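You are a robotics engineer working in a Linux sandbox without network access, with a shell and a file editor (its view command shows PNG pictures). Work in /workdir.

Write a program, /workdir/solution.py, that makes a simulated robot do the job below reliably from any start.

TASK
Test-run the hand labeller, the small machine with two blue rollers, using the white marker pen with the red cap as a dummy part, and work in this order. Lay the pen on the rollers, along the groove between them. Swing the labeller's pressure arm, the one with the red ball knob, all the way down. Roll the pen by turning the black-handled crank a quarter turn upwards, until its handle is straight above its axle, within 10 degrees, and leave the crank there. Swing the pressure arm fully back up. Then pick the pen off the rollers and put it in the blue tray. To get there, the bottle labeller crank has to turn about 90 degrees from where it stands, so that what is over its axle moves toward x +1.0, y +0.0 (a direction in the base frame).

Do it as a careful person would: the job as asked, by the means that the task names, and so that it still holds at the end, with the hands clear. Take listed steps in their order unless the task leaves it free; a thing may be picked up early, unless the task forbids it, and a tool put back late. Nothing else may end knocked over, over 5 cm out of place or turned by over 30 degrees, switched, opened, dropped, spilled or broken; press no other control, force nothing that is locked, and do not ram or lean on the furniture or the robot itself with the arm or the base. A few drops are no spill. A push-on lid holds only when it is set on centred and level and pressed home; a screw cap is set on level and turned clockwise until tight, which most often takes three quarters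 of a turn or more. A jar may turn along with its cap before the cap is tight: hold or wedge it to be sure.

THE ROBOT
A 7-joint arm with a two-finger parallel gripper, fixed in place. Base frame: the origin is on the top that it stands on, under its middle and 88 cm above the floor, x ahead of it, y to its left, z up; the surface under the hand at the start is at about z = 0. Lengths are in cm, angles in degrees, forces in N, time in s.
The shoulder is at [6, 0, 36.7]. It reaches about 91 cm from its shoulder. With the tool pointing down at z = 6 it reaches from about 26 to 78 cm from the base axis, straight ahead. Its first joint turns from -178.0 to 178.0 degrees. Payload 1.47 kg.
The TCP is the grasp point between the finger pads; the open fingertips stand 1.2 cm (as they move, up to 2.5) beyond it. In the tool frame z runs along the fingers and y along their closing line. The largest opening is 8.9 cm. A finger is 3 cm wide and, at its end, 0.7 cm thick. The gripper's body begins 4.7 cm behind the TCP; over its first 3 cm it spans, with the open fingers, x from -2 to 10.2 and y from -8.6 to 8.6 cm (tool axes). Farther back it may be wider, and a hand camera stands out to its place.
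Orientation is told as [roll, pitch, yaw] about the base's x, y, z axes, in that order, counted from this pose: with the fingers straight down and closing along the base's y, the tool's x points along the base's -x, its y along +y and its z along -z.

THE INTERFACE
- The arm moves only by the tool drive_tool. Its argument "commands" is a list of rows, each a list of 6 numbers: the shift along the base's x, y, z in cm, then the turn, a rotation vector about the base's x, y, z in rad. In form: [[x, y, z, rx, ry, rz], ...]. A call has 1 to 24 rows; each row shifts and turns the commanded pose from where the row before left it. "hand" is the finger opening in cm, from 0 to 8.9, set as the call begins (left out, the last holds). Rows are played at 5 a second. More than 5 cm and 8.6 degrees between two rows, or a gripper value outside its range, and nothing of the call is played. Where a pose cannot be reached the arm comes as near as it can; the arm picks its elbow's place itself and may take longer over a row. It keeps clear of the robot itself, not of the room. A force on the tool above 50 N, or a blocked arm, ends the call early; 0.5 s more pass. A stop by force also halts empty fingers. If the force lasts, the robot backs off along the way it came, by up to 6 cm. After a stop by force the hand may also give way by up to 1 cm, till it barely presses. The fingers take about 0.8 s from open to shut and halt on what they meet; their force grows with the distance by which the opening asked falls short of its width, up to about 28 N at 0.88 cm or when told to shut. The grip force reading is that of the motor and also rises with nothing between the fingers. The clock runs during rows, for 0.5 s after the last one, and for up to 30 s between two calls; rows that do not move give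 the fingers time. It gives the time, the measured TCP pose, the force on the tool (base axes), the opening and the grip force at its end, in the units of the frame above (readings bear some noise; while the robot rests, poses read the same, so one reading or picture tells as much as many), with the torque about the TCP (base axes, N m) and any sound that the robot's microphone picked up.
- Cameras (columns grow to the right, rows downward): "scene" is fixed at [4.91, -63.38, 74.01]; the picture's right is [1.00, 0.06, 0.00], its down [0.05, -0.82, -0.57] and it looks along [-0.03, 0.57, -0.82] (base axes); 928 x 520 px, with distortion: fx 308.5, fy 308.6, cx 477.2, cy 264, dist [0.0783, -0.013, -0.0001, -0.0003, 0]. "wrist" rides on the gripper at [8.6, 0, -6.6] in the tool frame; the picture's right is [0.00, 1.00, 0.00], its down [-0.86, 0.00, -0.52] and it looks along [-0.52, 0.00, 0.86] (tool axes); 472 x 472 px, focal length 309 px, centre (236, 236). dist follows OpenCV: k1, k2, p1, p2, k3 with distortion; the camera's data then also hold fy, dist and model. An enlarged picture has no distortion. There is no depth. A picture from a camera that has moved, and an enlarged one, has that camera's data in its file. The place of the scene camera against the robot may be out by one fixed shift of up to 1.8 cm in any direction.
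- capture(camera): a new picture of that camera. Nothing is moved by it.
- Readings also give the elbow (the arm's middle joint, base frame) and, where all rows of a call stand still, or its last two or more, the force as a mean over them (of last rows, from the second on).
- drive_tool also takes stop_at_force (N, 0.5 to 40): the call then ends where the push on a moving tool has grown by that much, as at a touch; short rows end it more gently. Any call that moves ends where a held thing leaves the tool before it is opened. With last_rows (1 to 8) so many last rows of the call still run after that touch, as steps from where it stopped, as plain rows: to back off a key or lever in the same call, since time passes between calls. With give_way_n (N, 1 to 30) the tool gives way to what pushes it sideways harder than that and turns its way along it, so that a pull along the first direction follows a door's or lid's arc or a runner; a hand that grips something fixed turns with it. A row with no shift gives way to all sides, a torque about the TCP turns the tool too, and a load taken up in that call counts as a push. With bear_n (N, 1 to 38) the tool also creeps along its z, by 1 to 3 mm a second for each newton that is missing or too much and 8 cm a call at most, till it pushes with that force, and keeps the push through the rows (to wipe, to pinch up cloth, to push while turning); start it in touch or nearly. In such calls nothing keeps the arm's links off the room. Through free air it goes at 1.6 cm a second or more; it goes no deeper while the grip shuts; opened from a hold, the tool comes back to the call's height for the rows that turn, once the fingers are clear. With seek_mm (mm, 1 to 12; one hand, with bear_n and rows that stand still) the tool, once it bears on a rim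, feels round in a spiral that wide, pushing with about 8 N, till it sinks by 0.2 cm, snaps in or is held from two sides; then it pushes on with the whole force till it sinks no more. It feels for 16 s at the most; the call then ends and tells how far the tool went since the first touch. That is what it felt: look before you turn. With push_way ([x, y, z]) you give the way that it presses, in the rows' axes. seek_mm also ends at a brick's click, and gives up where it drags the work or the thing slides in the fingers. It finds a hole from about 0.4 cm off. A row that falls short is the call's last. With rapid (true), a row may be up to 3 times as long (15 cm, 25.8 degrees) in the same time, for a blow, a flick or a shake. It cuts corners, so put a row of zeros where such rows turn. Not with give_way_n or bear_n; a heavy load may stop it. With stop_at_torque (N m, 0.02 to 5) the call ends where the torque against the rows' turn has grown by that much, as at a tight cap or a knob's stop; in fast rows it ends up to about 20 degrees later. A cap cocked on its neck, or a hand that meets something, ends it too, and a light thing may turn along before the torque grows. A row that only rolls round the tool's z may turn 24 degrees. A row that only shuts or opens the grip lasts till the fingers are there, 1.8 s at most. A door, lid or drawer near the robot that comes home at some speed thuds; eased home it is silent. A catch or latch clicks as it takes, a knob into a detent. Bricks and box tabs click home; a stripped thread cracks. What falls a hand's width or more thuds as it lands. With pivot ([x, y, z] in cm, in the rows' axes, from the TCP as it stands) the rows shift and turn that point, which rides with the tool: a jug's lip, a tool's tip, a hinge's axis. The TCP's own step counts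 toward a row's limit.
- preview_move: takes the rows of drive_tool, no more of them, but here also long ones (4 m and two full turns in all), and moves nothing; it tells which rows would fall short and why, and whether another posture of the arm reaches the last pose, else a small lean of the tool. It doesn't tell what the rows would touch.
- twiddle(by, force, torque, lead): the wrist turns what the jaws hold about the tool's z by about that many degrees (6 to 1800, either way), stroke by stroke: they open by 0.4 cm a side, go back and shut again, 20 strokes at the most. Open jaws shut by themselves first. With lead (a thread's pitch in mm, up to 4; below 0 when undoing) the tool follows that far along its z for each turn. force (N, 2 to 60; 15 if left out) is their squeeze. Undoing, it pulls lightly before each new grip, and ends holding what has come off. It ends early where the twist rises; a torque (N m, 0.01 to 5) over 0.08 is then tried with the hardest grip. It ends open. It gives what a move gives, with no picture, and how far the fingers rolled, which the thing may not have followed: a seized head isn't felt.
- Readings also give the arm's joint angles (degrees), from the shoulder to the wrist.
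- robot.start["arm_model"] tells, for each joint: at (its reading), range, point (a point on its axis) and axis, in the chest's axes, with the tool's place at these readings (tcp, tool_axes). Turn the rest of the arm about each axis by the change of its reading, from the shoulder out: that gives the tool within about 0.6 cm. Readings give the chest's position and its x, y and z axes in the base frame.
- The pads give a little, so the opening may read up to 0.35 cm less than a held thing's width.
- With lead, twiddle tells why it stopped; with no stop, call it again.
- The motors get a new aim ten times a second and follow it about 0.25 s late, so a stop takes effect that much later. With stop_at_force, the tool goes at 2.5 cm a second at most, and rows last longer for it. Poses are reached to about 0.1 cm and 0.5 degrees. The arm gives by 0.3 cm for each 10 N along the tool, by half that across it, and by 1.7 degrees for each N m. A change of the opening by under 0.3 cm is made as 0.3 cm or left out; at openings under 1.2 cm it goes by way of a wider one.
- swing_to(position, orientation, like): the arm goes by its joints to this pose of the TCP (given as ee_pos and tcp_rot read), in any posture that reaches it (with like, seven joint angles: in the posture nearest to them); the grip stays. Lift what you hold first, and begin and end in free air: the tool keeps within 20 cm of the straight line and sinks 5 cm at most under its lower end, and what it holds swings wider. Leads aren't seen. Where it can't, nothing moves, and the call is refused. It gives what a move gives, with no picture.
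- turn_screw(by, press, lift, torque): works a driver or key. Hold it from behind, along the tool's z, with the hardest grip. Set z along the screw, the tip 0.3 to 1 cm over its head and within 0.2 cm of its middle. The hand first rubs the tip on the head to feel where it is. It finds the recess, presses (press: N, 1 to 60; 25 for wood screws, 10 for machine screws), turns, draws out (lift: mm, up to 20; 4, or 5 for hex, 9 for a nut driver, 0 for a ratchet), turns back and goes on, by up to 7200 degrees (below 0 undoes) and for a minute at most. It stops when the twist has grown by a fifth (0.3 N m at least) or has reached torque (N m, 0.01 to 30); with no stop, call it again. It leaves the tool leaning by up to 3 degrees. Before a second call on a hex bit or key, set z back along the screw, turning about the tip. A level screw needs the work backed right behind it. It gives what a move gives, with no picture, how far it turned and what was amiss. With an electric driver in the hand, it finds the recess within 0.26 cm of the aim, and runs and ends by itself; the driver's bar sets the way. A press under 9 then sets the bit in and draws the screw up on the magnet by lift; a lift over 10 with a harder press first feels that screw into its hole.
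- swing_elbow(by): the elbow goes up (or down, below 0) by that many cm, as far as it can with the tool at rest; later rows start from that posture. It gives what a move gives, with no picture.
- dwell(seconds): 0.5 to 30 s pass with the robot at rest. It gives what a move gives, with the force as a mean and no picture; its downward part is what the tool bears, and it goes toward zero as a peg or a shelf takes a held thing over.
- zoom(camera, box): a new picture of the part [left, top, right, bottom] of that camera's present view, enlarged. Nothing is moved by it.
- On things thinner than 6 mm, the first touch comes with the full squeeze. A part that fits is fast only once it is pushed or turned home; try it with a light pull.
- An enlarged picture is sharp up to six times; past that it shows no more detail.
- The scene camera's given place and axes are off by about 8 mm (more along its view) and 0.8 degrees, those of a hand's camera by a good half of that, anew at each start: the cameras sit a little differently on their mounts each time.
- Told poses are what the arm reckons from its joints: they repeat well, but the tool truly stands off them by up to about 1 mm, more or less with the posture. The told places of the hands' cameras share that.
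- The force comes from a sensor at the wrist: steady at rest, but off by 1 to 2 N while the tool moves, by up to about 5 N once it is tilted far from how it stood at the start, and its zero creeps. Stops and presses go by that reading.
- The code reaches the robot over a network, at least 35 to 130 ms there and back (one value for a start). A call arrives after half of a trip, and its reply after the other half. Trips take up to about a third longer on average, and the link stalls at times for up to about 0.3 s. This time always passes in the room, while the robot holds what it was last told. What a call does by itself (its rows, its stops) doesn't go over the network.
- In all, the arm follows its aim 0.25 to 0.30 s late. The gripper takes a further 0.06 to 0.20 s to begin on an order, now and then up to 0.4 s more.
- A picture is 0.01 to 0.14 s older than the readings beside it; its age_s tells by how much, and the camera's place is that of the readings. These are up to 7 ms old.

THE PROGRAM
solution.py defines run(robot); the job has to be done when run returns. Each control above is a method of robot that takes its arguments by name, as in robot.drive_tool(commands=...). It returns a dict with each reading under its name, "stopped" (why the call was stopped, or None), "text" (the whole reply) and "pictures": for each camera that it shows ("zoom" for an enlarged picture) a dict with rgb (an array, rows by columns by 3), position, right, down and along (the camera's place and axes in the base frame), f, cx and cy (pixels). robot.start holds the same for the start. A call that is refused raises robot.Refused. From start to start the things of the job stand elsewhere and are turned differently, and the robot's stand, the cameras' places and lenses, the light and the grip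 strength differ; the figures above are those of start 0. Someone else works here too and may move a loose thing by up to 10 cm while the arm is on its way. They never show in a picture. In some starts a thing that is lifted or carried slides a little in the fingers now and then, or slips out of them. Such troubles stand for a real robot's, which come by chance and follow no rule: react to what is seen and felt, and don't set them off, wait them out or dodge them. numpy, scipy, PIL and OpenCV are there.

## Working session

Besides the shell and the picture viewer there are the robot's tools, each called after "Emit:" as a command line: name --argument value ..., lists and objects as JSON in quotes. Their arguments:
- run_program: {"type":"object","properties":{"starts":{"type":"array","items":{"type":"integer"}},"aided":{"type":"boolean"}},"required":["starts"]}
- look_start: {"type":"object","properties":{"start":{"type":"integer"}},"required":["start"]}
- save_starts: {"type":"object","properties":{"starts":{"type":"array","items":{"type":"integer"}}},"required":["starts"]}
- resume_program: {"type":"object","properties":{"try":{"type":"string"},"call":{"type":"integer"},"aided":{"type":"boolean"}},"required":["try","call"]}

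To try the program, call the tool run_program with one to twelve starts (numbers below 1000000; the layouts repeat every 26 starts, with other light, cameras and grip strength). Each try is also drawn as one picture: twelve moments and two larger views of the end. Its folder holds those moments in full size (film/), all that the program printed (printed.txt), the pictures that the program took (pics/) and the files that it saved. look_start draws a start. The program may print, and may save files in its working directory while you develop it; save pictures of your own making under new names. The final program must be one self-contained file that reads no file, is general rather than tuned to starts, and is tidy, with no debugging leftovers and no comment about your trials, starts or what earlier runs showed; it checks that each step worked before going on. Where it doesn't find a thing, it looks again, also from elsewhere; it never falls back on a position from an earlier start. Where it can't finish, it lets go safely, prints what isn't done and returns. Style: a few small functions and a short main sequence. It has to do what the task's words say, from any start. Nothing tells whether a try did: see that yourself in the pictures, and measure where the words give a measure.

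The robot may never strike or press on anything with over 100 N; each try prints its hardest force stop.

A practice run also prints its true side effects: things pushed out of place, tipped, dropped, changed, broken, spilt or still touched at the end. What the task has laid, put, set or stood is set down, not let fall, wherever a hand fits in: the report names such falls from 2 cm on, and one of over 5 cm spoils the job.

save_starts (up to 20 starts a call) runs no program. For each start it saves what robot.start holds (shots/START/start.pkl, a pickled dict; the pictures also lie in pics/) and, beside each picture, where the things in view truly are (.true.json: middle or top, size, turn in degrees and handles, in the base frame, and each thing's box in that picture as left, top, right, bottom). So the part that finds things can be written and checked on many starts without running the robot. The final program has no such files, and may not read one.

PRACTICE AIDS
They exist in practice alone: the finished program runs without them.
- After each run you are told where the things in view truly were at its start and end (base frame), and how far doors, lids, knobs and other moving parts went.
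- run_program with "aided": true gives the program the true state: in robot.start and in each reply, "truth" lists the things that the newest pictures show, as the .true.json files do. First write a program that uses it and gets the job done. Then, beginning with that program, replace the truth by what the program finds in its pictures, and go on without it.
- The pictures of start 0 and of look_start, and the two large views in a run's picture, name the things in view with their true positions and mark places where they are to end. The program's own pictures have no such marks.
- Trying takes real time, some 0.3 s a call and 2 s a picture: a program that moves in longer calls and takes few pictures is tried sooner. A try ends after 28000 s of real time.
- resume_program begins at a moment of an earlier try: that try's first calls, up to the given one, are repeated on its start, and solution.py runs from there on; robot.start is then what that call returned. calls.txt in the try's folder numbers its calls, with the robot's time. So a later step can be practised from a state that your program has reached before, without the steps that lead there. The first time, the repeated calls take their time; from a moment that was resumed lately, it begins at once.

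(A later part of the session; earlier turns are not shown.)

```bash
cd /workdir && sed -n 740,1040p solution.py
```

```text
    lean = groove_lean(labeller, least=0)
    upright = tool(far_side(labeller), lean)
    v = -upright[:, 0] @ labeller.axes[:, 1] * (0.5 if lean else PAD_HALF_WIDTH)
    across = -np.copysign(ahead, upright[:, 1] @ labeller.axes[:, 0])
    return corner_pose(labeller.point([u, v, z]), turn(labeller.axes[:, 1], -tilt) @ upright, across)


def roll_out(arm, labeller):
    """Lead the pen over the idle roller with the front fingertip, pressing it towards that roller's axle."""
    opening, radius = 1.9, 2.65
    arm.move(*tips_pose(labeller, -0.85, 8.4, 5, opening / 2), step=1, hand=opening)
    path = [(-0.85, 7.6, 5), (-0.85, 7.05, 5)] + [
        (ROLLER_U - radius * np.cos(np.radians(angle)), ROLLER_Z + radius * np.sin(np.radians(angle)), angle / 4.4)
        for angle in range(23, 104, 4)]
    arm.follow([tips_pose(labeller, *place, opening / 2) for place in path], step=0.3, pressing=True)


def take_off_rollers(arm, labeller):
    """The groove is too deep for the pads, so roll the pen up against the peel plate and pinch it there."""
    above, height = tips_pose(labeller, 2.1, 9.7, 22), 7.7
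    arm.travel(*before_rollers(labeller, above[1]), hand=4)
    for _ in range(10):
        arm.move(*above, step=2, hand=4)
        view = arm.look()
        pen = pen_lying_at(view, labeller, LEDGE)
        if pen:
            arm.move(*tips_pose(labeller, 2.55, height, 17), step=0.3, degrees=1, stop_at_force=6)
            pinched = arm.pinch(Pen(pen.centre + labeller.axes @ [-0.8, 0, 0.3], pen.axis))
            if pinched and (arm.gap > 1.58 or height < 7.5):
                arm.move(*tips_pose(labeller, 1.2, 9.6, 17), step=0.7)
                break
            arm.release()
            height -= 0.12
        elif pen_lying_at(view, labeller, GROOVE):
            roll_out(arm, labeller)
        else:
            break
    back_out(arm, labeller, 17)


def rake_out(arm, labeller, centre):
    """Reach under the front roller with the lower finger, and roll the pen to the front with its back."""
    axes = turn(labeller.axes[:, 1], -62) @ tool(far_side(labeller))
    upward, inward = axes[:, 1] * np.sign(axes[2, 1]), axes[:, 2]
    u = labeller.local(centre)[0]
    rise, depth = np.clip(-0.47 * (u + 0.6), 0, 0.6), np.clip(-0.9 * (u + 0.85), -0.7, 1)
    over_pen = labeller.point([min(u, -0.6), 0, PEN_ON_PLATE]) + (6.1 + rise) * upward + axes @ [-3.8, 0, depth]
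    arm.travel(over_pen - 9 * inward, axes, hand=8.9)
    arm.move(over_pen, step=0.5, stop_at_force=4)
    arm.move(arm.position - 1.3 * upward, step=0.2, stop_at_force=4)
    start = arm.position - 0.25 * upward
    end = start - 7 * unit(inward + labeller.axes[:, 0])
    arm.follow([(start, axes), (end, axes), (end - 4 * inward + 7 * UP, axes)], step=1.2)


def fetch_pen(arm, labeller, solids):
    """Find the pen wherever it lies and lift it."""
    failed = []
    for _ in range(10):
        pen, view = find_pen(arm, labeller)
        if lies_at(pen, labeller, GROOVE) or lies_at(pen, labeller, LEDGE):
            take_off_rollers(arm, labeller)
        elif grasp := plan_grasp(pen, view, labeller, solids, failed):
            position, axes = grasp_pose(pen, *grasp)
            failed.append(position - 7 * axes[:, 2])
            pick_up(arm, labeller, pen, grasp)
        elif by_the_rollers(labeller, pen.centre) and pen.centre[2] < ROLLER_Z:
            sight = pen.centre - view.position
            rake_out(arm, labeller, pen.centre + sight * (PEN_ON_PLATE - pen.centre[2]) / sight[2])
        else:
            raise Trouble("the pen lies where the hand cannot get at it")
        if arm.held:
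            return
    raise Trouble("the pen could not be picked up")


# ---------------------------------------------------------------- setting the pen down

def set_in_groove(arm, labeller):
    """Centre the held pen between the side plates, lower it to a touch and let go."""
    along = labeller.axes[:, 1]
    axes = turn(along, -3) @ tool(far_side(labeller), groove_lean(labeller, least=10))
    arm.travel(*before_rollers(labeller, axes))
    arm.move(*pinch_pose(labeller.point([0, 0, 10]), axes), step=1)
    for nudge in (0, 0.25, -0.25, 0.5, -0.5):
        pen = held_pen(arm)
        levelling = Rotation.from_rotvec(np.cross(pen.axis, along) * np.sign(pen.axis @ along)).as_matrix()
        offset = levelling @ (arm.position - pen.centre)
        arm.move(labeller.point([0, nudge, 8.9]) + offset, levelling @ arm.axes, step=0.7, degrees=3)
        arm.move(labeller.point([0, nudge, 6.6]) + offset, step=0.2, stop_at_force=3.5)
        if min((arm.position - offset)[2] - 0.55, arm.corner()[2]) < 7.45:
            arm.release()
            arm.move(arm.position + 2 * UP, step=1)
            return
        arm.move(arm.position + 1.5 * UP, step=1)
    raise Trouble("the pen does not go in between the side plates")


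def tray_pose(arm, tray):
    """The most upright pose that lays the held pen on the tray's floor, clear of the walls.

    The pen is level if reach allows, else its near end comes down first.
    """
    centre, axis = arm.held
    lean, spin = np.degrees(np.arctan(axis[2] / axis[0])), arm.polar()[3]
    shifts = (-3, -1.5, 0, 1.5, 3)

    def cost(choice):
        new_spin, roll, x, y = choice
        askew = np.sin(np.radians(tray.azimuth + new_spin - tray.yaw))
        return abs(roll) + 2 * np.hypot(x, y) + abs(new_spin - spin) / 30 + 10 * askew ** 2

    choices = sorted(product(range(-140, 141, 10), range(-32, 33, 4), shifts, shifts), key=cost)
    for slope, (new_spin, roll, x, y) in product(range(0, 41, 8), choices):
        heading = tray.azimuth + new_spin
        axes = turn(turn(UP, heading) @ U, roll) @ tool(heading, lean + slope)
        pen = Pen(tray.point([x, y, PEN_RADIUS + 0.3 + PEN_END * abs(axes[2] @ axis)]), axes @ axis)
        position = pen.centre - axes @ centre
        if reachable(position, axes, 1.0) and not tray.meets(TRAY_WALLS, pen_points(pen), 1.4) \
                and not tray.meets(TRAY_WALLS, hand_points(position, axes), 0.7):
            return position, axes
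    raise Trouble("the tray is out of reach")


def set_in_tray(arm, labeller, tray):
    """Carry the pen over, check that the tray still stands there, lower the pen to a touch and let go."""
    for _ in range(6):
        position, axes = tray_pose(arm, tray)
        arm.travel(*leaned_out(axes, position + 16 * UP, np.zeros(3)))
        seen = [t for t in spot_tray(arm.look()) if np.linalg.norm(t.origin - tray.origin) < 16]
        if seen and np.linalg.norm(seen[0].origin - tray.origin) < 2:
            held_pen(arm)
            position, axes = tray_pose(arm, tray)
            arm.travel(position + 8 * UP, axes)
            arm.move(position + 1.5 * UP, axes, step=2)
            arm.move(position - 1.0 * UP, axes, step=0.25, stop_at_force=3.5)
            if arm.position[2] < position[2] + 1.4:
                arm.release()
                arm.move(*leaned_out(axes, position + 16 * UP, np.zeros(3)), step=2)
                return tray
            arm.move(position + 16 * UP, step=2)
        tray = seen[0] if seen else find_tray(arm, labeller)
    raise Trouble("the pen could not be set down in the tray")


# ---------------------------------------------------------------- working the machine

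def read_angle(arm, measure, *details):
    """An angle measured in the wrist picture, if need be from further back."""
    for _ in range(3):
        angle = measure(arm.look(), *details)
        if angle is not None:
            return angle
        arm.move(arm.position + arm.axes @ [0, 1.5, -3])
    raise Trouble("a handle of the labeller cannot be made out")


def knob_pose(labeller, angle, back=0.0):
    """The hand comes from the robot's side and rolls with the knob, so that a pad pushes it along its arc."""
    heading = (labeller.yaw + far_side(labeller)) / 2
    roll = np.copysign(np.interp(angle, [LEVER_UP, LEVER_DOWN], [11, 68]), labeller.local(SHOULDER)[1])
    for lean in range(35, 76, 5):
        if reachable(labeller.point(knob_at(LEVER_UP - 10)), tool(heading, lean), 1.3):
            axes = tool(heading, lean) @ turn(UP, roll)
            return labeller.point(knob_at(angle)) - axes @ (KNOB_IN_PADS + back * UP), axes
    raise Trouble("the pressure arm is out of reach")


def push_knob(arm, labeller, goal, way):
    """Lead the gripped knob to its stop with an aim that runs ahead of it; the angle that the hand got to."""
    def short():
        spoke = labeller.local(arm.position + arm.axes @ KNOB_IN_PADS) - LEVER_PIVOT
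        return way * (goal - bearing(spoke[[0, 2]]) + bearing(LEVER_KNOB[[0, 2]]))

    beyond, lag = -short(), 0.0
    while lag < LEVER_LEAD - 2 and arm.gap > 1.5 * KNOB_RADIUS:
        before = short()
        beyond += min(max(before, 0) + 2.5, LEVER_LEAD - lag)
        with suppress(Trouble):
            arm.move(*knob_pose(labeller, goal + way * beyond), step=0.5, pressing=True)
        lag = short() + beyond
        if before < 2 and (before - short() < 1.5 or short() < -7 or np.linalg.norm(arm.force) > 38):
            break
    arm.move(arm.position, arm.aim[1], step=0.5, pressing=True)
    return goal - way * short()


def swing_lever(arm, labeller, start, goal):
    """Take the knob and swing the pressure arm on to its stop, until it is seen to be there."""
    way, angle = np.sign(goal - start), start
    for tolerance in (1.2, 1.2, 2.5, 2.5, 2.5, 2.5, 2.5):
        if way * (goal - angle) > 20:
            arm.swing(labeller.azimuth, knob_pose(labeller, angle)[1], ELBOW_OUT)
            arm.move(*knob_pose(labeller, angle, 8), hand=5.5)
        angle = read_angle(arm, lever_angle, labeller)
        if way * (goal - angle) < tolerance:
            return
        arm.follow([knob_pose(labeller, angle, 8), knob_pose(labeller, angle)], step=1.5)
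        arm.grip(0)
        angle = push_knob(arm, labeller, goal, way)
        arm.grip(5.5)
        arm.move(arm.position - 8 * arm.axes[:, 2], step=2.5)
    raise Trouble("the pressure arm is not at its stop")


def turn_crank(arm, labeller):
    """Cage the handle loosely and lead it up until it is seen to stand above the axle."""
    axes = turn(labeller.axes[:, 1], -40) @ tool(labeller.yaw - 90)

    def pose(angle, back=1.0):
        return labeller.point(handle_at(angle)) - back * axes[:, 2], axes

    def lag(way):
        """By how many degrees the pushing pad is still short of the handle's upright place."""
        short = (labeller.point(handle_at(CRANK_UP)) - arm.position) @ -arm.axes[:, 1] * way
        return np.degrees((short + (arm.gap - HANDLE_WIDTH) / 2) / (4.5 * np.cos(np.radians(40))))

    arm.swing(labeller.azimuth, axes)
    arm.follow([(labeller.point([-15, -8, 24]), axes), pose(0, 10)], hand=4.5)
    for expected in (0, CRANK_UP, CRANK_UP, CRANK_UP, CRANK_UP):
        angle = read_angle(arm, crank_angle, labeller, expected)
        if abs(angle - CRANK_UP) < 7:
            arm.move(labeller.point([-15, -8, 24]))
            return
        way, aim = np.sign(CRANK_UP - angle), CRANK_UP
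        arm.follow([pose(angle, 10), pose(angle)], step=2)
        arm.grip(HANDLE_WIDTH + 0.35)
        arm.follow([pose(a) for a in np.linspace(angle, aim, int(abs(aim - angle) / 5) + 2)], pressing=True)
        while lag(way) > 1.5 and abs(aim - CRANK_UP) < 35:
            aim += way * min(lag(way), 8)
            arm.move(*pose(aim), pressing=True, step=0.3)
        arm.move(arm.position, axes, pressing=True, step=0.3)
        arm.grip(4.5)
        arm.move(*pose(CRANK_UP, 10), step=2.5)
    raise Trouble("the crank's handle is not above its axle")


# ---------------------------------------------------------------- the job

def lay_pen(arm, labeller):
    for _ in range(5):
        try:
            fetch_pen(arm, labeller, [(labeller, MACHINE)])
            set_in_groove(arm, labeller)
        except Dropped:
            arm.release()
        laid = pen_lying_at(arm.look(), labeller, GROOVE)
        back_out(arm, labeller, 24)
        if laid:
            return
    raise Trouble("the pen does not lie in the groove")


def stow_pen(arm, labeller):
    arm.swing(labeller.azimuth, tool(labeller.azimuth, 20))
    tray = find_tray(arm, labeller)
    arm.via_hub(to_polar(*before_rollers(labeller, tool(far_side(labeller), 20), 22)))
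    for attempt in range(5):
        try:
            if attempt == 0:
                take_off_rollers(arm, labeller)
            if not arm.held:
                fetch_pen(arm, labeller, [(labeller, MACHINE), (tray, TRAY_WALLS)])
            tray = set_in_tray(arm, labeller, tray)
        except Dropped:
            arm.release()
            back_out(arm, labeller, 24)
            continue
        if any(np.all(np.abs(tray.local(pen.centre)) < [9, 7, 2]) for pen in spot_pen(arm.look())):
            return
    raise Trouble("the pen does not lie in the tray")


def let_go(arm, labeller):
    """Set a held pen down before the machine, open the fingers and draw the hand back."""
    if arm.held:
        with suppress(Dropped):
            back_out(arm, labeller, 20)
            axes = tool(far_side(labeller), groove_lean(labeller, least=10))
            arm.approach(*pinch_pose(labeller.point([-17, 0, 12]), axes))
            arm.move(*pinch_pose(labeller.point([-17, 0, 0]), axes), step=0.5, stop_at_force=3.5)
    arm.grip(min(arm.gap + 1.5, 8.9))
    arm.move(arm.position - 8 * arm.axes[:, 2], step=1, stop_at_force=8)


def run(robot):
    arm, labeller = Arm(robot), None
    steps = [("lay the pen on the rollers", lay_pen),
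             ("swing the pressure arm down", partial(swing_lever, start=LEVER_UP, goal=LEVER_DOWN)),
             ("turn the crank", turn_crank),
             ("swing the pressure arm up", partial(swing_lever, start=LEVER_DOWN, goal=LEVER_UP)),
             ("put the pen in the tray", stow_pen)]
    try:
        labeller = find_labeller(arm)
        while steps:
            steps[0][1](arm, labeller)
            print("Done:", steps.pop(0)[0])
    except (Trouble, robot.Refused) as trouble:
        print(f"Stopped, as {trouble}. Not done:", "; ".join(name for name, _ in steps))
        with suppress(Trouble, robot.Refused):
            let_go(arm, labeller)
```

Emit:
run_program --starts '[991,992,993,994,995,997,998,999,1000,1001,1003,1004]'

```text
start 991: the program ran to its end; ended at 224 s after 131 calls; force stops 0; side effects: none; picture: runs/078_start991/film.png
truly, at the start (base frame, cm): marker pen middle [31.1, -41.4, 0.9], turned -59.0 degrees; bottle labeller rollers top [57.0, -40.0, 6.7], turned -90.0 degrees; bottle labeller pressure arm middle [64.2, -40.0, 20.6], turned to -0.0 degrees (shut 0.0, open 85.0); bottle labeller crank middle [54.0, -43.8, 6.0], turned to 90.0 degrees (shut 0.0, open 360.0); catch tray middle [24.4, -73.8, 2.5], turned -93.0 degrees; vial crimper lever middle [52.8, -17.4, 30.0], turned to -0.0 degrees (shut 0.0, open 70.0); bottle cap middle [28.0, -30.0, 9.3], turned -61.0 degrees; bottle cap middle [20.0, -21.0, 9.3], turned 155.0 degrees; pill bottle middle [20.0, -39.0, 4.9], turned -40.0 degrees; pill bottle middle [28.0, -30.0, 4.9], turned -61.0 degrees
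truly, at the end (base frame, cm): marker pen middle [24.7, -74.2, 1.4], turned 94.0 degrees; bottle labeller rollers top [57.0, -40.0, 6.7], turned -90.0 degrees; bottle labeller pressure arm middle [64.2, -40.0, 20.6], turned to 0.0 degrees (shut 0.0, open 85.0); bottle labeller crank middle [54.9, -43.8, 6.9], turned to 182.2 degrees (shut 0.0, open 360.0); catch tray middle [24.4, -73.8, 2.5], turned -93.0 degrees; sample tablet middle [35.8, -93.0, 0.8], turned -90.0 degrees; sample tablet middle [38.0, -93.0, 0.8], turned -90.0 degrees; sample dish middle [38.0, -93.0, 0.7], turned -90.0 degrees; sample tablet middle [40.2, -93.0, 0.8], turned -90.0 degrees; record pad middle [22.5, -99.0, 0.5], turned -87.0 degrees; pill bottle middle [20.0, -39.0, 4.9], turned -40.0 degrees; thickness gauge data key middle [54.2, -99.0, 15.3], slid to -0.0 (shut 0.0, open 0.3); thickness gauge plunger middle [56.3, -99.0, 24.4], slid to 4.99 (shut 0.0, open 5.0); blister card middle [39.0, -109.0, 0.3], turned -89.0 degrees
truly, parts that move: bottle labeller pressure arm turns from 0 (shut) to 85 (open) degrees: -0 at the start, -0 to 85 on the way, 0 at the end; bottle labeller crank turns from 0 (shut) to 360 (open) degrees: 90 at the start, 89.6 to 182.3 on the way, 182.2 at the end; vial crimper lever turns from 0 (shut) to 70 (open) degrees: -0 at the start, -0 to -0 on the way, -0 at the end; vial crimper ram slides from 0 (shut) to 45 (open) mm: -0 at the start, -0 to -0 on the way, -0 at the end; bottle labeller idle roller turns from 0 (shut) to 360 (open) degrees: 0 at the start, -263.6 to 0.3 on the way, -170.7 at the end; syrup filler stroke dial turns from 0 (shut) to 180 (open) degrees: 90 at the start, 90 to 90 on the way, 90 at the end; syrup filler lever turns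 from 0 (shut) to 60 (open) degrees: -0 at the start, -0 to -0 on the way, -0 at the end; thickness gauge data key slides from 0 (shut) to 3 (open) mm: -0 at the start, -0 to -0 on the way, -0 at the end
Done: lay the pen on the rollers
Done: swing the pressure arm down
Done: turn the crank
Done: swing the pressure arm up
Done: put the pen in the tray

start 992: the program ran to its end; ended at 205 s after 122 calls; force stops 0; side effects: none; picture: runs/078_start992/film.png
truly, at the start (base frame, cm): marker pen middle [32.6, -44.9, 0.9], turned 13.0 degrees; bottle labeller rollers top [57.0, -40.0, 6.7], turned -90.0 degrees; bottle labeller pressure arm middle [64.2, -40.0, 20.6], turned to -0.0 degrees (shut 0.0, open 85.0); bottle labeller crank middle [54.0, -43.8, 6.0], turned to 90.0 degrees (shut 0.0, open 360.0); catch tray middle [12.0, -65.6, 2.5], turned -179.0 degrees; vial crimper lever middle [52.8, -17.4, 30.0], turned to -0.0 degrees (shut 0.0, open 70.0); bottle cap middle [28.0, -30.0, 9.3], turned -61.0 degrees; vial crimper ram middle [54.5, -11.0, 16.6], slid to -0.0 (shut 0.0, open 4.5); bottle cap middle [20.0, -21.0, 9.3], turned 155.0 degrees; pill bottle middle [28.0, -30.0, 4.9], turned -61.0 degrees; pill bottle middle [20.0, -21.0, 4.9], turned 155.0 degrees; desiccant canister middle [36.0, -25.4, 1.0], turned 16.0 degrees; desiccant canister middle [36.1, -20.9, 1.0], turned -162.0 degrees
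truly, at the end (base frame, cm): marker pen middle [11.7, -65.8, 1.4], turned 5.0 degrees; bottle labeller rollers top [57.0, -40.0, 6.7], turned -90.0 degrees; bottle labeller pressure arm middle [64.2, -40.0, 20.6], turned to 0.0 degrees (shut 0.0, open 85.0); bottle labeller crank middle [54.9, -43.8, 6.9], turned to 182.0 degrees (shut 0.0, open 360.0); catch tray middle [12.0, -65.6, 2.5], turned -179.0 degrees; pill bottle middle [20.0, -39.0, 4.9], turned -40.0 degrees; record pad middle [22.5, -99.0, 0.5], turned -87.0 degrees; sample tablet middle [38.0, -93.0, 0.8], turned -90.0 degrees; sample dish middle [38.0, -93.0, 0.7], turned -90.0 degrees; sample tablet middle [40.2, -93.0, 0.8], turned -90.0 degrees
truly, parts that move: bottle labeller pressure arm turns from 0 (shut) to 85 (open) degrees: -0 at the start, -0 to 85 on the way, 0 at the end; bottle labeller crank turns from 0 (shut) to 360 (open) degrees: 90 at the start, 89.7 to 182 on the way, 182 at the end; vial crimper lever turns from 0 (shut) to 70 (open) degrees: -0 at the start, -0 to -0 on the way, -0 at the end; vial crimper ram slides from 0 (shut) to 45 (open) mm: -0 at the start, -0 to -0 on the way, -0 at the end; bottle labeller idle roller turns from 0 (shut) to 360 (open) degrees: 0 at the start, -142.2 to 0 on the way, -46.5 at the end; syrup filler stroke dial turns from 0 (shut) to 180 (open) degrees: 90 at the start, 90 to 90 on the way, 90 at the end; syrup filler lever turns from 0 (shut) to 60 (open) degrees: -0 at the start, -0 to -0 on the way, -0 at the end
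Done: lay the pen on the rollers
Done: swing the pressure arm down
Done: turn the crank
Done: swing the pressure arm up
Done: put the pen in the tray

start 993: the program ran to its end; ended at 200 s after 120 calls; force stops 0; side effects: none; picture: runs/078_start993/film.png
truly, at the start (base frame, cm): marker pen middle [43.2, -42.3, 0.9], turned 67.0 degrees; bottle labeller rollers top [57.0, -40.0, 6.7], turned -90.0 degrees; bottle labeller pressure arm middle [64.2, -40.0, 20.6], turned to -0.0 degrees (shut 0.0, open 85.0); bottle labeller crank middle [54.0, -43.8, 6.0], turned to 90.0 degrees (shut 0.0, open 360.0); catch tray middle [24.5, -72.6, 2.5], turned 158.0 degrees; vial crimper lever middle [52.8, -17.4, 30.0], turned to -0.0 degrees (shut 0.0, open 70.0); vial crimper ram middle [54.5, -11.0, 16.6], slid to -0.0 (shut 0.0, open 4.5)
truly, at the end (base frame, cm): marker pen middle [23.1, -72.3, 1.3], turned 5.0 degrees; bottle labeller rollers top [57.0, -40.0, 6.7], turned -90.0 degrees; bottle labeller pressure arm middle [64.2, -40.0, 20.6], turned to 0.0 degrees (shut 0.0, open 85.0); bottle labeller crank middle [54.9, -43.8, 6.9], turned to 177.5 degrees (shut 0.0, open 360.0); catch tray middle [24.5, -72.6, 2.5], turned 158.0 degrees; sample tablet middle [35.8, -93.0, 0.8], turned -90.0 degrees; sample tablet middle [38.0, -93.0, 0.8], turned -90.0 degrees; sample dish middle [38.0, -93.0, 0.7], turned -90.0 degrees; sample tablet middle [40.2, -93.0, 0.8], turned -90.0 degrees; record pad middle [22.5, -99.0, 0.5], turned -87.0 degrees; pill bottle middle [20.0, -39.0, 4.9], turned -40.0 degrees; thickness gauge plunger middle [56.3, -99.0, 24.4], slid to 4.99 (shut 0.0, open 5.0); bottle cap middle [28.0, -30.0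, 9.3], turned -61.0 degrees; pill bottle middle [28.0, -30.0, 4.9], turned -61.0 degrees
truly, parts that move: bottle labeller pressure arm turns from 0 (shut) to 85 (open) degrees: -0 at the start, -0 to 85 on the way, 0 at the end; bottle labeller crank turns from 0 (shut) to 360 (open) degrees: 90 at the start, 90 to 177.5 on the way, 177.5 at the end; vial crimper lever turns from 0 (shut) to 70 (open) degrees: -0 at the start, -0 to -0 on the way, -0 at the end; vial crimper ram slides from 0 (shut) to 45 (open) mm: -0 at the start, -0 to -0 on the way, -0 at the end; bottle labeller idle roller turns from 0 (shut) to 360 (open) degrees: 0 at the start, -262.7 to 0.7 on the way, -193.6 at the end; syrup filler stroke dial turns from 0 (shut) to 180 (open) degrees: 90 at the start, 90 to 90 on the way, 90 at the end; thickness gauge plunger slides from 0 (shut) to 50 (open) mm: 49.9 at the start, 49.9 to 49.9 on the way, 49.9 at the end
Done: lay the pen on the rollers
Done: swing the pressure arm down
Done: turn the crank
Done: swing the pressure arm up
Done: put the pen in the tray

start 994: the program ran to its end; ended at 217 s after 128 calls; force stops 0; side effects: none; picture: runs/078_start994/film.png
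truly, at the start (base frame, cm): marker pen middle [32.7, -45.6, 0.9], turned 70.0 degrees; bottle labeller rollers top [57.0, -40.0, 6.7], turned -90.0 degrees; bottle labeller pressure arm middle [64.2, -40.0, 20.6], turned to -0.0 degrees (shut 0.0, open 85.0); bottle labeller crank middle [54.0, -43.8, 6.0], turned to 90.0 degrees (shut 0.0, open 360.0); catch tray middle [4.2, -66.0, 2.5], turned 35.0 degrees; vial crimper lever middle [52.8, -17.4, 30.0], turned to -0.0 degrees (shut 0.0, open 70.0); vial crimper ram middle [54.5, -11.0, 16.6], slid to -0.0 (shut 0.0, open 4.5); serum vial middle [49.0, 9.5, 3.2], turned 24.0 degrees; tray middle [45.0, 6.5, 1.3], turned -90.0 degrees; uncrimped vial middle [27.3, -4.8, 3.2], turned -159.0 degrees; desiccant canister middle [35.8, -16.5, 1.0], turned -107.0 degrees; uncrimped vial middle [27.3, 0.9, 3.2], turned 132.0 degrees; bottle cap middle [20.0, -21.0, 9.3], turned 155.0 degrees; desiccant canister middle [36.1, -20.9, 1.0], turned -162.0 degrees; bottle cap middle [28.0, -30.0, 9.3], turned -61.0 degrees; uncrimped vial middle [27.0, 6.7, 3.2], turned 142.0 degrees
truly, at the end (base frame, cm): marker pen middle [3.9, -66.2, 1.4], turned 38.0 degrees; bottle labeller rollers top [57.0, -40.0, 6.7], turned -90.0 degrees; bottle labeller pressure arm middle [64.2, -40.0, 20.6], turned to -0.0 degrees (shut 0.0, open 85.0); bottle labeller crank middle [54.9, -43.8, 6.9], turned to 178.8 degrees (shut 0.0, open 360.0); catch tray middle [4.2, -66.0, 2.5], turned 35.0 degrees; pill bottle middle [20.0, -39.0, 4.9], turned -40.0 degrees; bottle cap middle [28.0, -30.0, 9.3], turned -61.0 degrees
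truly, parts that move: bottle labeller pressure arm turns from 0 (shut) to 85 (open) degrees: -0 at the start, -0 to 85 on the way, -0 at the end; bottle labeller crank turns from 0 (shut) to 360 (open) degrees: 90 at the start, 90 to 178.8 on the way, 178.8 at the end; vial crimper lever turns from 0 (shut) to 70 (open) degrees: -0 at the start, -0 to -0 on the way, -0 at the end; vial crimper ram slides from 0 (shut) to 45 (open) mm: -0 at the start, -0 to -0 on the way, -0 at the end; bottle labeller idle roller turns from 0 (shut) to 360 (open) degrees: 0 at the start, -177.8 to 0 on the way, -73.9 at the end; syrup filler stroke dial turns from 0 (shut) to 180 (open) degrees: 90 at the start, 90 to 90 on the way, 90 at the end
Done: lay the pen on the rollers
Done: swing the pressure arm down
Done: turn the crank
Done: swing the pressure arm up
Done: put the pen in the tray

start 995: the program ran to its end; ended at 198 s after 112 calls; force stops 0; side effects: none; picture: runs/078_start995/film.png
truly, at the start (base frame, cm): marker pen middle [34.6, -41.5, 0.9], turned -47.0 degrees; bottle labeller rollers top [57.0, -40.0, 6.7], turned -90.0 degrees; bottle labeller pressure arm middle [64.2, -40.0, 20.6], turned to -0.0 degrees (shut 0.0, open 85.0); bottle labeller crank middle [54.0, -43.8, 6.0], turned to 90.0 degrees (shut 0.0, open 360.0); catch tray middle [24.6, -62.7, 2.5], turned -28.0 degrees; vial crimper lever middle [52.8, -17.4, 30.0], turned to -0.0 degrees (shut 0.0, open 70.0); vial crimper ram middle [54.5, -11.0, 16.6], slid to -0.0 (shut 0.0, open 4.5); bottle cap middle [20.0, -21.0, 9.3], turned 155.0 degrees; uncrimped vial middle [27.3, -4.8, 3.2], turned -159.0 degrees; uncrimped vial middle [27.3, 0.9, 3.2], turned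 132.0 degrees; bottle cap middle [28.0, -30.0, 9.3], turned -61.0 degrees; uncrimped vial middle [20.7, -4.6, 3.2], turned -166.0 degrees; uncrimped vial middle [20.7, 1.0, 3.2], turned 39.0 degrees
truly, at the end (base frame, cm): marker pen middle [24.2, -62.5, 1.3], turned -24.0 degrees; bottle labeller pressure arm middle [64.2, -40.0, 20.6], turned to -0.0 degrees (shut 0.0, open 85.0); bottle labeller crank middle [54.9, -43.8, 6.9], turned to 180.1 degrees (shut 0.0, open 360.0); catch tray middle [24.6, -62.7, 2.5], turned -28.0 degrees; sample tablet middle [35.8, -93.0, 0.8], turned -90.0 degrees; sample tablet middle [38.0, -93.0, 0.8], turned -90.0 degrees; sample dish middle [38.0, -93.0, 0.7], turned -90.0 degrees; sample tablet middle [40.2, -93.0, 0.8], turned -90.0 degrees; bottle labeller idle roller middle [59.1, -40.0, 6.0], turned to -175.9 degrees (shut 0.0, open 360.0)
truly, parts that move: bottle labeller pressure arm turns from 0 (shut) to 85 (open) degrees: -0 at the start, -0 to 85 on the way, -0 at the end; bottle labeller crank turns from 0 (shut) to 360 (open) degrees: 90 at the start, 89.8 to 180.1 on the way, 180.1 at the end; vial crimper lever turns from 0 (shut) to 70 (open) degrees: -0 at the start, -0 to -0 on the way, -0 at the end; vial crimper ram slides from 0 (shut) to 45 (open) mm: -0 at the start, -0 to -0 on the way, -0 at the end; bottle labeller idle roller turns from 0 (shut) to 360 (open) degrees: 0 at the start, -267.7 to 0.1 on the way, -175.9 at the end; syrup filler stroke dial turns from 0 (shut) to 180 (open) degrees: 90 at the start, 90 to 90 on the way, 90 at the end; syrup filler lever turns from 0 (shut) to 60 (open) degrees: -0 at the start, -0 to -0 on the way, -0 at the end
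Done: lay the pen on the rollers
Done: swing the pressure arm down
Done: turn the crank
Done: swing the pressure arm up
Done: put the pen in the tray

start 997: the program ran to its end; ended at 244 s after 139 calls; force stops 0; side effects: none; picture: runs/078_start997/film.png
truly, at the start (base frame, cm): marker pen middle [30.4, -42.3, 0.9], turned -48.0 degrees; bottle labeller rollers top [57.0, -40.0, 6.7], turned -90.0 degrees; bottle labeller pressure arm middle [64.2, -40.0, 20.6], turned to -0.0 degrees (shut 0.0, open 85.0); bottle labeller crank middle [54.0, -43.8, 6.0], turned to 90.0 degrees (shut 0.0, open 360.0); catch tray middle [8.0, -72.6, 2.5], turned 135.0 degrees; vial crimper lever middle [52.8, -17.4, 30.0], turned to -0.0 degrees (shut 0.0, open 70.0); vial crimper ram middle [54.5, -11.0, 16.6], slid to -0.0 (shut 0.0, open 4.5); bottle cap middle [20.0, -21.0, 9.3], turned 155.0 degrees; uncrimped vial middle [27.3, -4.8, 3.2], turned -159.0 degrees; uncrimped vial middle [27.3, 0.9, 3.2], turned 132.0 degrees; bottle cap middle [28.0, -30.0, 9.3], turned -61.0 degrees; uncrimped vial middle [20.7, -4.6, 3.2], turned -166.0 degrees; uncrimped vial middle [20.7, 1.0, 3.2], turned 39.0 degrees; uncrimped vial middle [27.0, 6.7, 3.2], turned 142.0 degrees
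truly, at the end (base frame, cm): marker pen middle [7.9, -73.0, 1.2], turned 131.0 degrees; bottle labeller rollers top [57.0, -40.0, 6.7], turned -90.0 degrees; bottle labeller pressure arm middle [64.2, -40.0, 20.6], turned to 0.0 degrees (shut 0.0, open 85.0); bottle labeller crank middle [54.9, -43.8, 6.9], turned to 180.2 degrees (shut 0.0, open 360.0); catch tray middle [8.0, -72.6, 2.5], turned 135.0 degrees; record pad middle [22.5, -99.0, 0.5], turned -87.0 degrees; sample tablet middle [35.8, -93.0, 0.8], turned -90.0 degrees; pill bottle middle [20.0, -39.0, 4.9], turned -40.0 degrees; sample tablet middle [38.0, -93.0, 0.8], turned -90.0 degrees; sample dish middle [38.0, -93.0, 0.7], turned -90.0 degrees; sample tablet middle [40.2, -93.0, 0.8], turned -90.0 degrees
truly, parts that move: bottle labeller pressure arm turns from 0 (shut) to 85 (open) degrees: -0 at the start, -0 to 85 on the way, 0 at the end; bottle labeller crank turns from 0 (shut) to 360 (open) degrees: 90 at the start, 89.6 to 180.2 on the way, 180.2 at the end; vial crimper lever turns from 0 (shut) to 70 (open) degrees: -0 at the start, -0 to -0 on the way, -0 at the end; vial crimper ram slides from 0 (shut) to 45 (open) mm: -0 at the start, -0 to -0 on the way, -0 at the end; bottle labeller idle roller turns from 0 (shut) to 360 (open) degrees: 0 at the start, -147.8 to 0 on the way, -63.9 at the end; syrup filler stroke dial turns from 0 (shut) to 180 (open) degrees: 90 at the start, 90 to 90 on the way, 90 at the end; syrup filler lever turns from 0 (shut) to 60 (open) degrees: -0 at the start, -0 to -0 on the way, -0 at the end
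Done: lay the pen on the rollers
Done: swing the pressure arm down
Done: turn the crank
Done: swing the pressure arm up
Done: put the pen in the tray

start 998: the program ran to its end; ended at 199 s after 117 calls; force stops 0; side effects: none; picture: runs/078_start998/film.png
truly, at the start (base frame, cm): marker pen middle [31.0, -44.5, 0.9], turned 116.0 degrees; bottle labeller rollers top [57.0, -40.0, 6.7], turned -90.0 degrees; bottle labeller pressure arm middle [64.2, -40.0, 20.6], turned to -0.0 degrees (shut 0.0, open 85.0); bottle labeller crank middle [54.0, -43.8, 6.0], turned to 90.0 degrees (shut 0.0, open 360.0); catch tray middle [22.4, -69.9, 2.5], turned 87.0 degrees; bottle cap middle [28.0, -30.0, 9.3], turned -61.0 degrees; pill bottle middle [20.0, -39.0, 4.9], turned -40.0 degrees; bottle cap middle [20.0, -21.0, 9.3], turned 155.0 degrees; pill bottle middle [28.0, -30.0, 4.9], turned -61.0 degrees; pill bottle middle [20.0, -21.0, 4.9], turned 155.0 degrees
truly, at the end (base frame, cm): marker pen middle [22.2, -68.5, 1.2], turned 64.0 degrees; bottle labeller rollers top [57.0, -40.0, 6.7], turned -90.0 degrees; bottle labeller pressure arm middle [64.2, -40.0, 20.6], turned to -0.0 degrees (shut 0.0, open 85.0); bottle labeller crank middle [54.9, -43.8, 6.9], turned to 181.2 degrees (shut 0.0, open 360.0); catch tray middle [22.4, -69.9, 2.5], turned 87.0 degrees; pill bottle middle [20.0, -39.0, 4.9], turned -40.0 degrees; sample tablet middle [35.8, -93.0, 0.8], turned -90.0 degrees; sample tablet middle [38.0, -93.0, 0.8], turned -90.0 degrees; sample dish middle [38.0, -93.0, 0.7], turned -90.0 degrees; sample tablet middle [40.2, -93.0, 0.8], turned -90.0 degrees; record pad middle [22.5, -99.0, 0.5], turned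 -87.0 degrees; bottle cap middle [28.0, -30.0, 9.3], turned -61.0 degrees; pill bottle middle [28.0, -30.0, 4.9], turned -61.0 degrees
truly, parts that move: bottle labeller pressure arm turns from 0 (shut) to 85 (open) degrees: -0 at the start, -0 to 85 on the way, -0 at the end; bottle labeller crank turns from 0 (shut) to 360 (open) degrees: 90 at the start, 89.8 to 181.5 on the way, 181.2 at the end; vial crimper lever turns from 0 (shut) to 70 (open) degrees: -0 at the start, -0 to -0 on the way, -0 at the end; vial crimper ram slides from 0 (shut) to 45 (open) mm: -0 at the start, -0 to -0 on the way, -0 at the end; bottle labeller idle roller turns from 0 (shut) to 360 (open) degrees: 0 at the start, -207.2 to 0 on the way, -92.7 at the end; syrup filler stroke dial turns from 0 (shut) to 180 (open) degrees: 90 at the start, 90 to 90 on the way, 90 at the end
Done: lay the pen on the rollers
Done: swing the pressure arm down
Done: turn the crank
Done: swing the pressure arm up
Done: put the pen in the tray

start 999: the program ran to its end; ended at 199 s after 116 calls; force stops 0; side effects: none; picture: runs/078_start999/film.png
truly, at the start (base frame, cm): marker pen middle [36.0, -46.4, 0.9], turned 32.0 degrees; bottle labeller rollers top [57.0, -40.0, 6.7], turned -90.0 degrees; bottle labeller pressure arm middle [64.2, -40.0, 20.6], turned to -0.0 degrees (shut 0.0, open 85.0); bottle labeller crank middle [54.0, -43.8, 6.0], turned to 90.0 degrees (shut 0.0, open 360.0); catch tray middle [21.7, -69.3, 2.5], turned 122.0 degrees; bottle cap middle [28.0, -30.0, 9.3], turned -61.0 degrees; pill bottle middle [20.0, -39.0, 4.9], turned -40.0 degrees; bottle cap middle [20.0, -21.0, 9.3], turned 155.0 degrees; pill bottle middle [28.0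, -30.0, 4.9], turned -61.0 degrees; vial crimper lever middle [52.8, -17.4, 30.0], turned to -0.0 degrees (shut 0.0, open 70.0); pill bottle middle [20.0, -21.0, 4.9], turned 155.0 degrees
truly, at the end (base frame, cm): marker pen middle [21.7, -69.7, 1.4], turned 112.0 degrees; bottle labeller rollers top [57.0, -40.0, 6.7], turned -90.0 degrees; bottle labeller pressure arm middle [64.2, -40.0, 20.6], turned to 0.0 degrees (shut 0.0, open 85.0); bottle labeller crank middle [54.9, -43.8, 6.9], turned to 181.8 degrees (shut 0.0, open 360.0); catch tray middle [21.7, -69.3, 2.5], turned 122.0 degrees; pill bottle middle [20.0, -39.0, 4.9], turned -40.0 degrees; bottle cap middle [28.0, -30.0, 9.3], turned -61.0 degrees; pill bottle middle [28.0, -30.0, 4.9], turned -61.0 degrees
truly, parts that move: bottle labeller pressure arm turns from 0 (shut) to 85 (open) degrees: -0 at the start, -0 to 85 on the way, 0 at the end; bottle labeller crank turns from 0 (shut) to 360 (open) degrees: 90 at the start, 90 to 181.8 on the way, 181.8 at the end; vial crimper lever turns from 0 (shut) to 70 (open) degrees: -0 at the start, -0 to -0 on the way, -0 at the end; vial crimper ram slides from 0 (shut) to 45 (open) mm: -0 at the start, -0 to -0 on the way, -0 at the end; bottle labeller idle roller turns from 0 (shut) to 360 (open) degrees: 0 at the start, -278.6 to 0 on the way, -199.9 at the end; syrup filler stroke dial turns from 0 (shut) to 180 (open) degrees: 90 at the start, 90 to 90 on the way, 90 at the end; syrup filler lever turns from 0 (shut) to 60 (open) degrees: -0 at the start, -0 to -0 on the way, -0 at the end
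Done: lay the pen on the rollers
Done: swing the pressure arm down
Done: turn the crank
Done: swing the pressure arm up
Done: put the pen in the tray

start 1000: the program ran to its end; ended at 219 s after 126 calls; force stops 0; side effects: none; picture: runs/078_start1000/film.png
truly, at the start (base frame, cm): marker pen middle [41.9, -47.1, 0.9], turned 133.0 degrees; bottle labeller rollers top [57.0, -40.0, 6.7], turned -90.0 degrees; bottle labeller pressure arm middle [64.2, -40.0, 20.6], turned to -0.0 degrees (shut 0.0, open 85.0); bottle labeller crank middle [54.0, -43.8, 6.0], turned to 90.0 degrees (shut 0.0, open 360.0); catch tray middle [-0.7, -77.3, 2.5], turned 24.0 degrees
truly, at the end (base frame, cm): marker pen middle [-0.4, -81.5, 1.2], turned -7.0 degrees; bottle labeller rollers top [57.0, -40.0, 6.7], turned -90.0 degrees; bottle labeller pressure arm middle [64.2, -40.0, 20.6], turned to 0.0 degrees (shut 0.0, open 85.0); bottle labeller crank middle [54.9, -43.8, 6.9], turned to 181.0 degrees (shut 0.0, open 360.0); catch tray middle [-0.7, -77.3, 2.5], turned 24.0 degrees; record pad middle [22.5, -99.0, 0.5], turned -87.0 degrees; sample tablet middle [35.8, -93.0, 0.8], turned -90.0 degrees; pill bottle middle [20.0, -39.0, 4.9], turned -40.0 degrees; sample tablet middle [38.0, -93.0, 0.8], turned -90.0 degrees
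truly, parts that move: bottle labeller pressure arm turns from 0 (shut) to 85 (open) degrees: -0 at the start, -0 to 85 on the way, 0 at the end; bottle labeller crank turns from 0 (shut) to 360 (open) degrees: 90 at the start, 90 to 181 on the way, 181 at the end; vial crimper lever turns from 0 (shut) to 70 (open) degrees: -0 at the start, -0 to -0 on the way, -0 at the end; vial crimper ram slides from 0 (shut) to 45 (open) mm: -0 at the start, -0 to -0 on the way, -0 at the end; bottle labeller idle roller turns from 0 (shut) to 360 (open) degrees: 0 at the start, -213.3 to 0.1 on the way, -74.5 at the end; syrup filler stroke dial turns from 0 (shut) to 180 (open) degrees: 90 at the start, 90 to 90 on the way, 90 at the end
Done: lay the pen on the rollers
Done: swing the pressure arm down
Done: turn the crank
Done: swing the pressure arm up
Done: put the pen in the tray

start 1001: the program ran to its end; ended at 199 s after 114 calls; force stops 0; side effects: none; picture: runs/078_start1001/film.png
truly, at the start (base frame, cm): marker pen middle [41.7, -44.4, 0.9], turned 46.0 degrees; bottle labeller rollers top [57.0, -40.0, 6.7], turned -90.0 degrees; bottle labeller pressure arm middle [64.2, -40.0, 20.6], turned to -0.0 degrees (shut 0.0, open 85.0); bottle labeller crank middle [54.0, -43.8, 6.0], turned to 90.0 degrees (shut 0.0, open 360.0); catch tray middle [21.6, -58.4, 2.5], turned -78.0 degrees; vial crimper lever middle [52.8, -17.4, 30.0], turned to -0.0 degrees (shut 0.0, open 70.0); vial crimper ram middle [54.5, -11.0, 16.6], slid to -0.0 (shut 0.0, open 4.5); bottle cap middle [20.0, -21.0, 9.3], turned 155.0 degrees; bottle cap middle [28.0, -30.0, 9.3], turned -61.0 degrees; uncrimped vial middle [27.3, -4.8, 3.2], turned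 -159.0 degrees; desiccant canister middle [35.8, -16.5, 1.0], turned -107.0 degrees; desiccant canister middle [36.1, -20.9, 1.0], turned -162.0 degrees; uncrimped vial middle [27.3, 0.9, 3.2], turned 132.0 degrees; uncrimped vial middle [20.7, -4.6, 3.2], turned -166.0 degrees; pill bottle middle [20.0, -21.0, 4.9], turned 155.0 degrees; desiccant canister middle [36.0, -25.4, 1.0], turned 16.0 degrees
truly, at the end (base frame, cm): marker pen middle [21.6, -58.4, 1.2], turned 95.0 degrees; bottle labeller rollers top [57.0, -40.0, 6.7], turned -90.0 degrees; bottle labeller pressure arm middle [64.2, -40.0, 20.6], turned to 0.0 degrees (shut 0.0, open 85.0); bottle labeller crank middle [54.9, -43.8, 6.9], turned to 180.4 degrees (shut 0.0, open 360.0); catch tray middle [21.6, -58.4, 2.5], turned -78.0 degrees; pill bottle middle [20.0, -39.0, 4.9], turned -40.0 degrees; bottle cap middle [28.0, -30.0, 9.3], turned -61.0 degrees; desiccant canister middle [36.0, -25.4, 1.0], turned 16.0 degrees; pill bottle middle [20.0, -21.0, 4.9], turned 155.0 degrees; sample dish middle [38.0, -93.0, 0.7], turned -90.0 degrees; sample tablet middle [40.2, -93.0, 0.8], turned -90.0 degrees; bottle labeller idle roller middle [59.1, -40.0, 6.0], turned to -116.4 degrees (shut 0.0, open 360.0); desiccant canister middle [36.1, -20.9, 1.0], turned -162.0 degrees
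truly, parts that move: bottle labeller pressure arm turns from 0 (shut) to 85 (open) degrees: -0 at the start, -0 to 85 on the way, 0 at the end; bottle labeller crank turns from 0 (shut) to 360 (open) degrees: 90 at the start, 89.9 to 180.5 on the way, 180.4 at the end; vial crimper lever turns from 0 (shut) to 70 (open) degrees: -0 at the start, -0 to -0 on the way, -0 at the end; vial crimper ram slides from 0 (shut) to 45 (open) mm: -0 at the start, -0 to -0 on the way, -0 at the end; bottle labeller idle roller turns from 0 (shut) to 360 (open) degrees: 0 at the start, -202 to 0 on the way, -116.4 at the end; syrup filler stroke dial turns from 0 (shut) to 180 (open) degrees: 90 at the start, 90 to 90 on the way, 90 at the end; syrup filler lever turns from 0 (shut) to 60 (open) degrees: -0 at the start, -0 to -0 on the way, -0 at the end
Done: lay the pen on the rollers
Done: swing the pressure arm down
Done: turn the crank
Done: swing the pressure arm up
Done: put the pen in the tray

start 1003: the program ran to its end; ended at 203 s after 120 calls; force stops 0; side effects: none; picture: runs/078_start1003/film.png
truly, at the start (base frame, cm): marker pen middle [35.9, -42.8, 0.9], turned 102.0 degrees; bottle labeller rollers top [57.0, -40.0, 6.7], turned -90.0 degrees; bottle labeller pressure arm middle [64.2, -40.0, 20.6], turned to -0.0 degrees (shut 0.0, open 85.0); bottle labeller crank middle [54.0, -43.8, 6.0], turned to 90.0 degrees (shut 0.0, open 360.0); catch tray middle [2.6, -76.5, 2.5], turned 3.0 degrees; vial crimper lever middle [52.8, -17.4, 30.0], turned to -0.0 degrees (shut 0.0, open 70.0); vial crimper ram middle [54.5, -11.0, 16.6], slid to -0.0 (shut 0.0, open 4.5); bottle cap middle [20.0, -21.0, 9.3], turned 155.0 degrees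; bottle cap middle [28.0, -30.0, 9.3], turned -61.0 degrees; uncrimped vial middle [27.3, -4.8, 3.2], turned -159.0 degrees; uncrimped vial middle [27.3, 0.9, 3.2], turned 132.0 degrees; desiccant canister middle [35.8, -16.5, 1.0], turned -107.0 degrees; uncrimped vial middle [20.7, -4.6, 3.2], turned -166.0 degrees
truly, at the end (base frame, cm): marker pen middle [4.0, -75.9, 1.2], turned 27.0 degrees; bottle labeller rollers top [57.0, -40.0, 6.7], turned -90.0 degrees; bottle labeller pressure arm middle [64.2, -40.0, 20.6], turned to 0.0 degrees (shut 0.0, open 85.0); bottle labeller crank middle [54.9, -43.8, 6.9], turned to 181.8 degrees (shut 0.0, open 360.0); catch tray middle [2.6, -76.5, 2.5], turned 3.0 degrees; record pad middle [22.5, -99.0, 0.5], turned -87.0 degrees; sample tablet middle [35.8, -93.0, 0.8], turned -90.0 degrees; pill bottle middle [20.0, -39.0, 4.9], turned -40.0 degrees; sample tablet middle [38.0, -93.0, 0.8], turned -90.0 degrees; sample dish middle [38.0, -93.0, 0.7], turned -90.0 degrees; sample tablet middle [40.2, -93.0, 0.8], turned -90.0 degrees
truly, parts that move: bottle labeller pressure arm turns from 0 (shut) to 85 (open) degrees: -0 at the start, -0 to 85 on the way, 0 at the end; bottle labeller crank turns from 0 (shut) to 360 (open) degrees: 90 at the start, 89.9 to 181.8 on the way, 181.8 at the end; vial crimper lever turns from 0 (shut) to 70 (open) degrees: -0 at the start, -0 to -0 on the way, -0 at the end; vial crimper ram slides from 0 (shut) to 45 (open) mm: -0 at the start, -0 to -0 on the way, -0 at the end; bottle labeller idle roller turns from 0 (shut) to 360 (open) degrees: 0 at the start, -264.8 to 0 on the way, -181.5 at the end; syrup filler stroke dial turns from 0 (shut) to 180 (open) degrees: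 90 at the start, 90 to 90 on the way, 90 at the end
Done: lay the pen on the rollers
Done: swing the pressure arm down
Done: turn the crank
Done: swing the pressure arm up
Done: put the pen in the tray

start 1004: the program ran to its end; ended at 248 s after 135 calls; force stops 0; side effects: none; picture: runs/078_start1004/film.png
truly, at the start (base frame, cm): marker pen middle [63.4, 15.4, 0.9], turned 27.0 degrees; bottle labeller rollers top [82.7, 2.1, 6.7], turned -135.0 degrees; bottle labeller pressure arm middle [87.8, -3.0, 20.6], turned to -0.0 degrees (shut 0.0, open 85.0); bottle labeller crank middle [77.9, 1.6, 6.0], turned to 90.0 degrees (shut 0.0, open 360.0); catch tray middle [28.4, 12.9, 2.5], turned 166.0 degrees; thickness gauge plunger middle [40.5, -39.1, 24.4], slid to 4.99 (shut 0.0, open 5.0); syrup filler lever middle [60.1, -35.9, 26.6], turned to -0.0 degrees (shut 0.0, open 60.0); thickness gauge data key middle [39.1, -37.6, 15.3], slid to -0.0 (shut 0.0, open 0.3)
truly, at the end (base frame, cm): marker pen middle [28.9, 13.0, 1.2], turned -10.0 degrees; bottle labeller rollers top [82.7, 2.1, 6.7], turned -135.0 degrees; bottle labeller pressure arm middle [87.8, -3.0, 20.6], turned to 0.0 degrees (shut 0.0, open 85.0); bottle labeller crank middle [78.6, 1.0, 6.9], turned to 179.2 degrees (shut 0.0, open 360.0); catch tray middle [28.4, 12.9, 2.5], turned 166.0 degrees; pill bottle middle [57.3, 29.0, 4.9], turned -85.0 degrees; record pad middle [16.6, -15.2, 0.5], turned -132.0 degrees; sample tablet middle [30.3, -20.4, 0.8], turned -135.0 degrees; sample tablet middle [31.8, -21.9, 0.8], turned -135.0 degrees; sample dish middle [31.8, -21.9, 0.7], turned -135.0 degrees; sample tablet middle [33.4, -23.5, 0.8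], turned -135.0 degrees; bottle cap middle [69.3, 29.7, 9.3], turned -106.0 degrees
truly, parts that move: bottle labeller pressure arm turns from 0 (shut) to 85 (open) degrees: -0 at the start, -0 to 85 on the way, 0 at the end; bottle labeller crank turns from 0 (shut) to 360 (open) degrees: 90 at the start, 90 to 179.2 on the way, 179.2 at the end; thickness gauge plunger slides from 0 (shut) to 50 (open) mm: 49.9 at the start, 49.9 to 49.9 on the way, 49.9 at the end; syrup filler lever turns from 0 (shut) to 60 (open) degrees: -0 at the start, -0 to -0 on the way, -0 at the end; thickness gauge data key slides from 0 (shut) to 3 (open) mm: -0 at the start, -0 to -0 on the way, -0 at the end; vial crimper lever turns from 0 (shut) to 70 (open) degrees: -0 at the start, -0 to -0 on the way, -0 at the end; bottle labeller idle roller turns from 0 (shut) to 360 (open) degrees: 0 at the start, -235.1 to 0.5 on the way, -138 at the end; vial crimper ram slides from 0 (shut) to 45 (open) mm: -0 at the start, -0 to -0 on the way, -0 at the end
Done: lay the pen on the rollers
Done: swing the pressure arm down
Done: turn the crank
Done: swing the pressure arm up
Done: put the pen in the tray
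```

```bash
cd /workdir && grep -c DBG solution.py; cat src/a_head.py src/b_vision.py src/c_arm.py src/d_job.py src/e_take.py | sed '/# DBG$/d' | diff - solution.py && echo "solution.py == final build"; ls runs | tail -14; for d in runs/078_*; do echo "$d: left-the-tool=$(grep -c 'left the tool' $d/calls.txt)"; done; head -20 runs/078_start991/calls.txt | cut -c1-200
```

```text
0
solution.py == final build
077_start990
077_start996
078_start1000
078_start1001
078_start1003
078_start1004
078_start991
078_start992
078_start993
078_start994
078_start995
078_start997
078_start998
078_start999
runs/078_start1000: left-the-tool=0
runs/078_start1001: left-the-tool=0
runs/078_start1003: left-the-tool=0
runs/078_start1004: left-the-tool=0
runs/078_start991: left-the-tool=0
runs/078_start992: left-the-tool=0
runs/078_start993: left-the-tool=0
runs/078_start994: left-the-tool=0
runs/078_start995: left-the-tool=0
runs/078_start997: left-the-tool=0
runs/078_start998: left-the-tool=0
runs/078_start999: left-the-tool=0
1 0.1 s capture
2 2.6 s drive_tool
3 5.1 s drive_tool
4 6.2 s swing_to
5 7.2 s swing_to
6 8.2 s swing_to
7 10.4 s drive_tool
8 10.4 s capture
9 14.2 s drive_tool
10 14.3 s capture
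11 18.8 s drive_tool
12 18.8 s capture
13 19.3 s capture
14 19.8 s capture
15 22.2 s swing_elbow
16 26.4 s drive_tool
17 26.4 s capture
18 32.4 s drive_tool
19 34.8 s drive_tool
20 34.9 s capture
```

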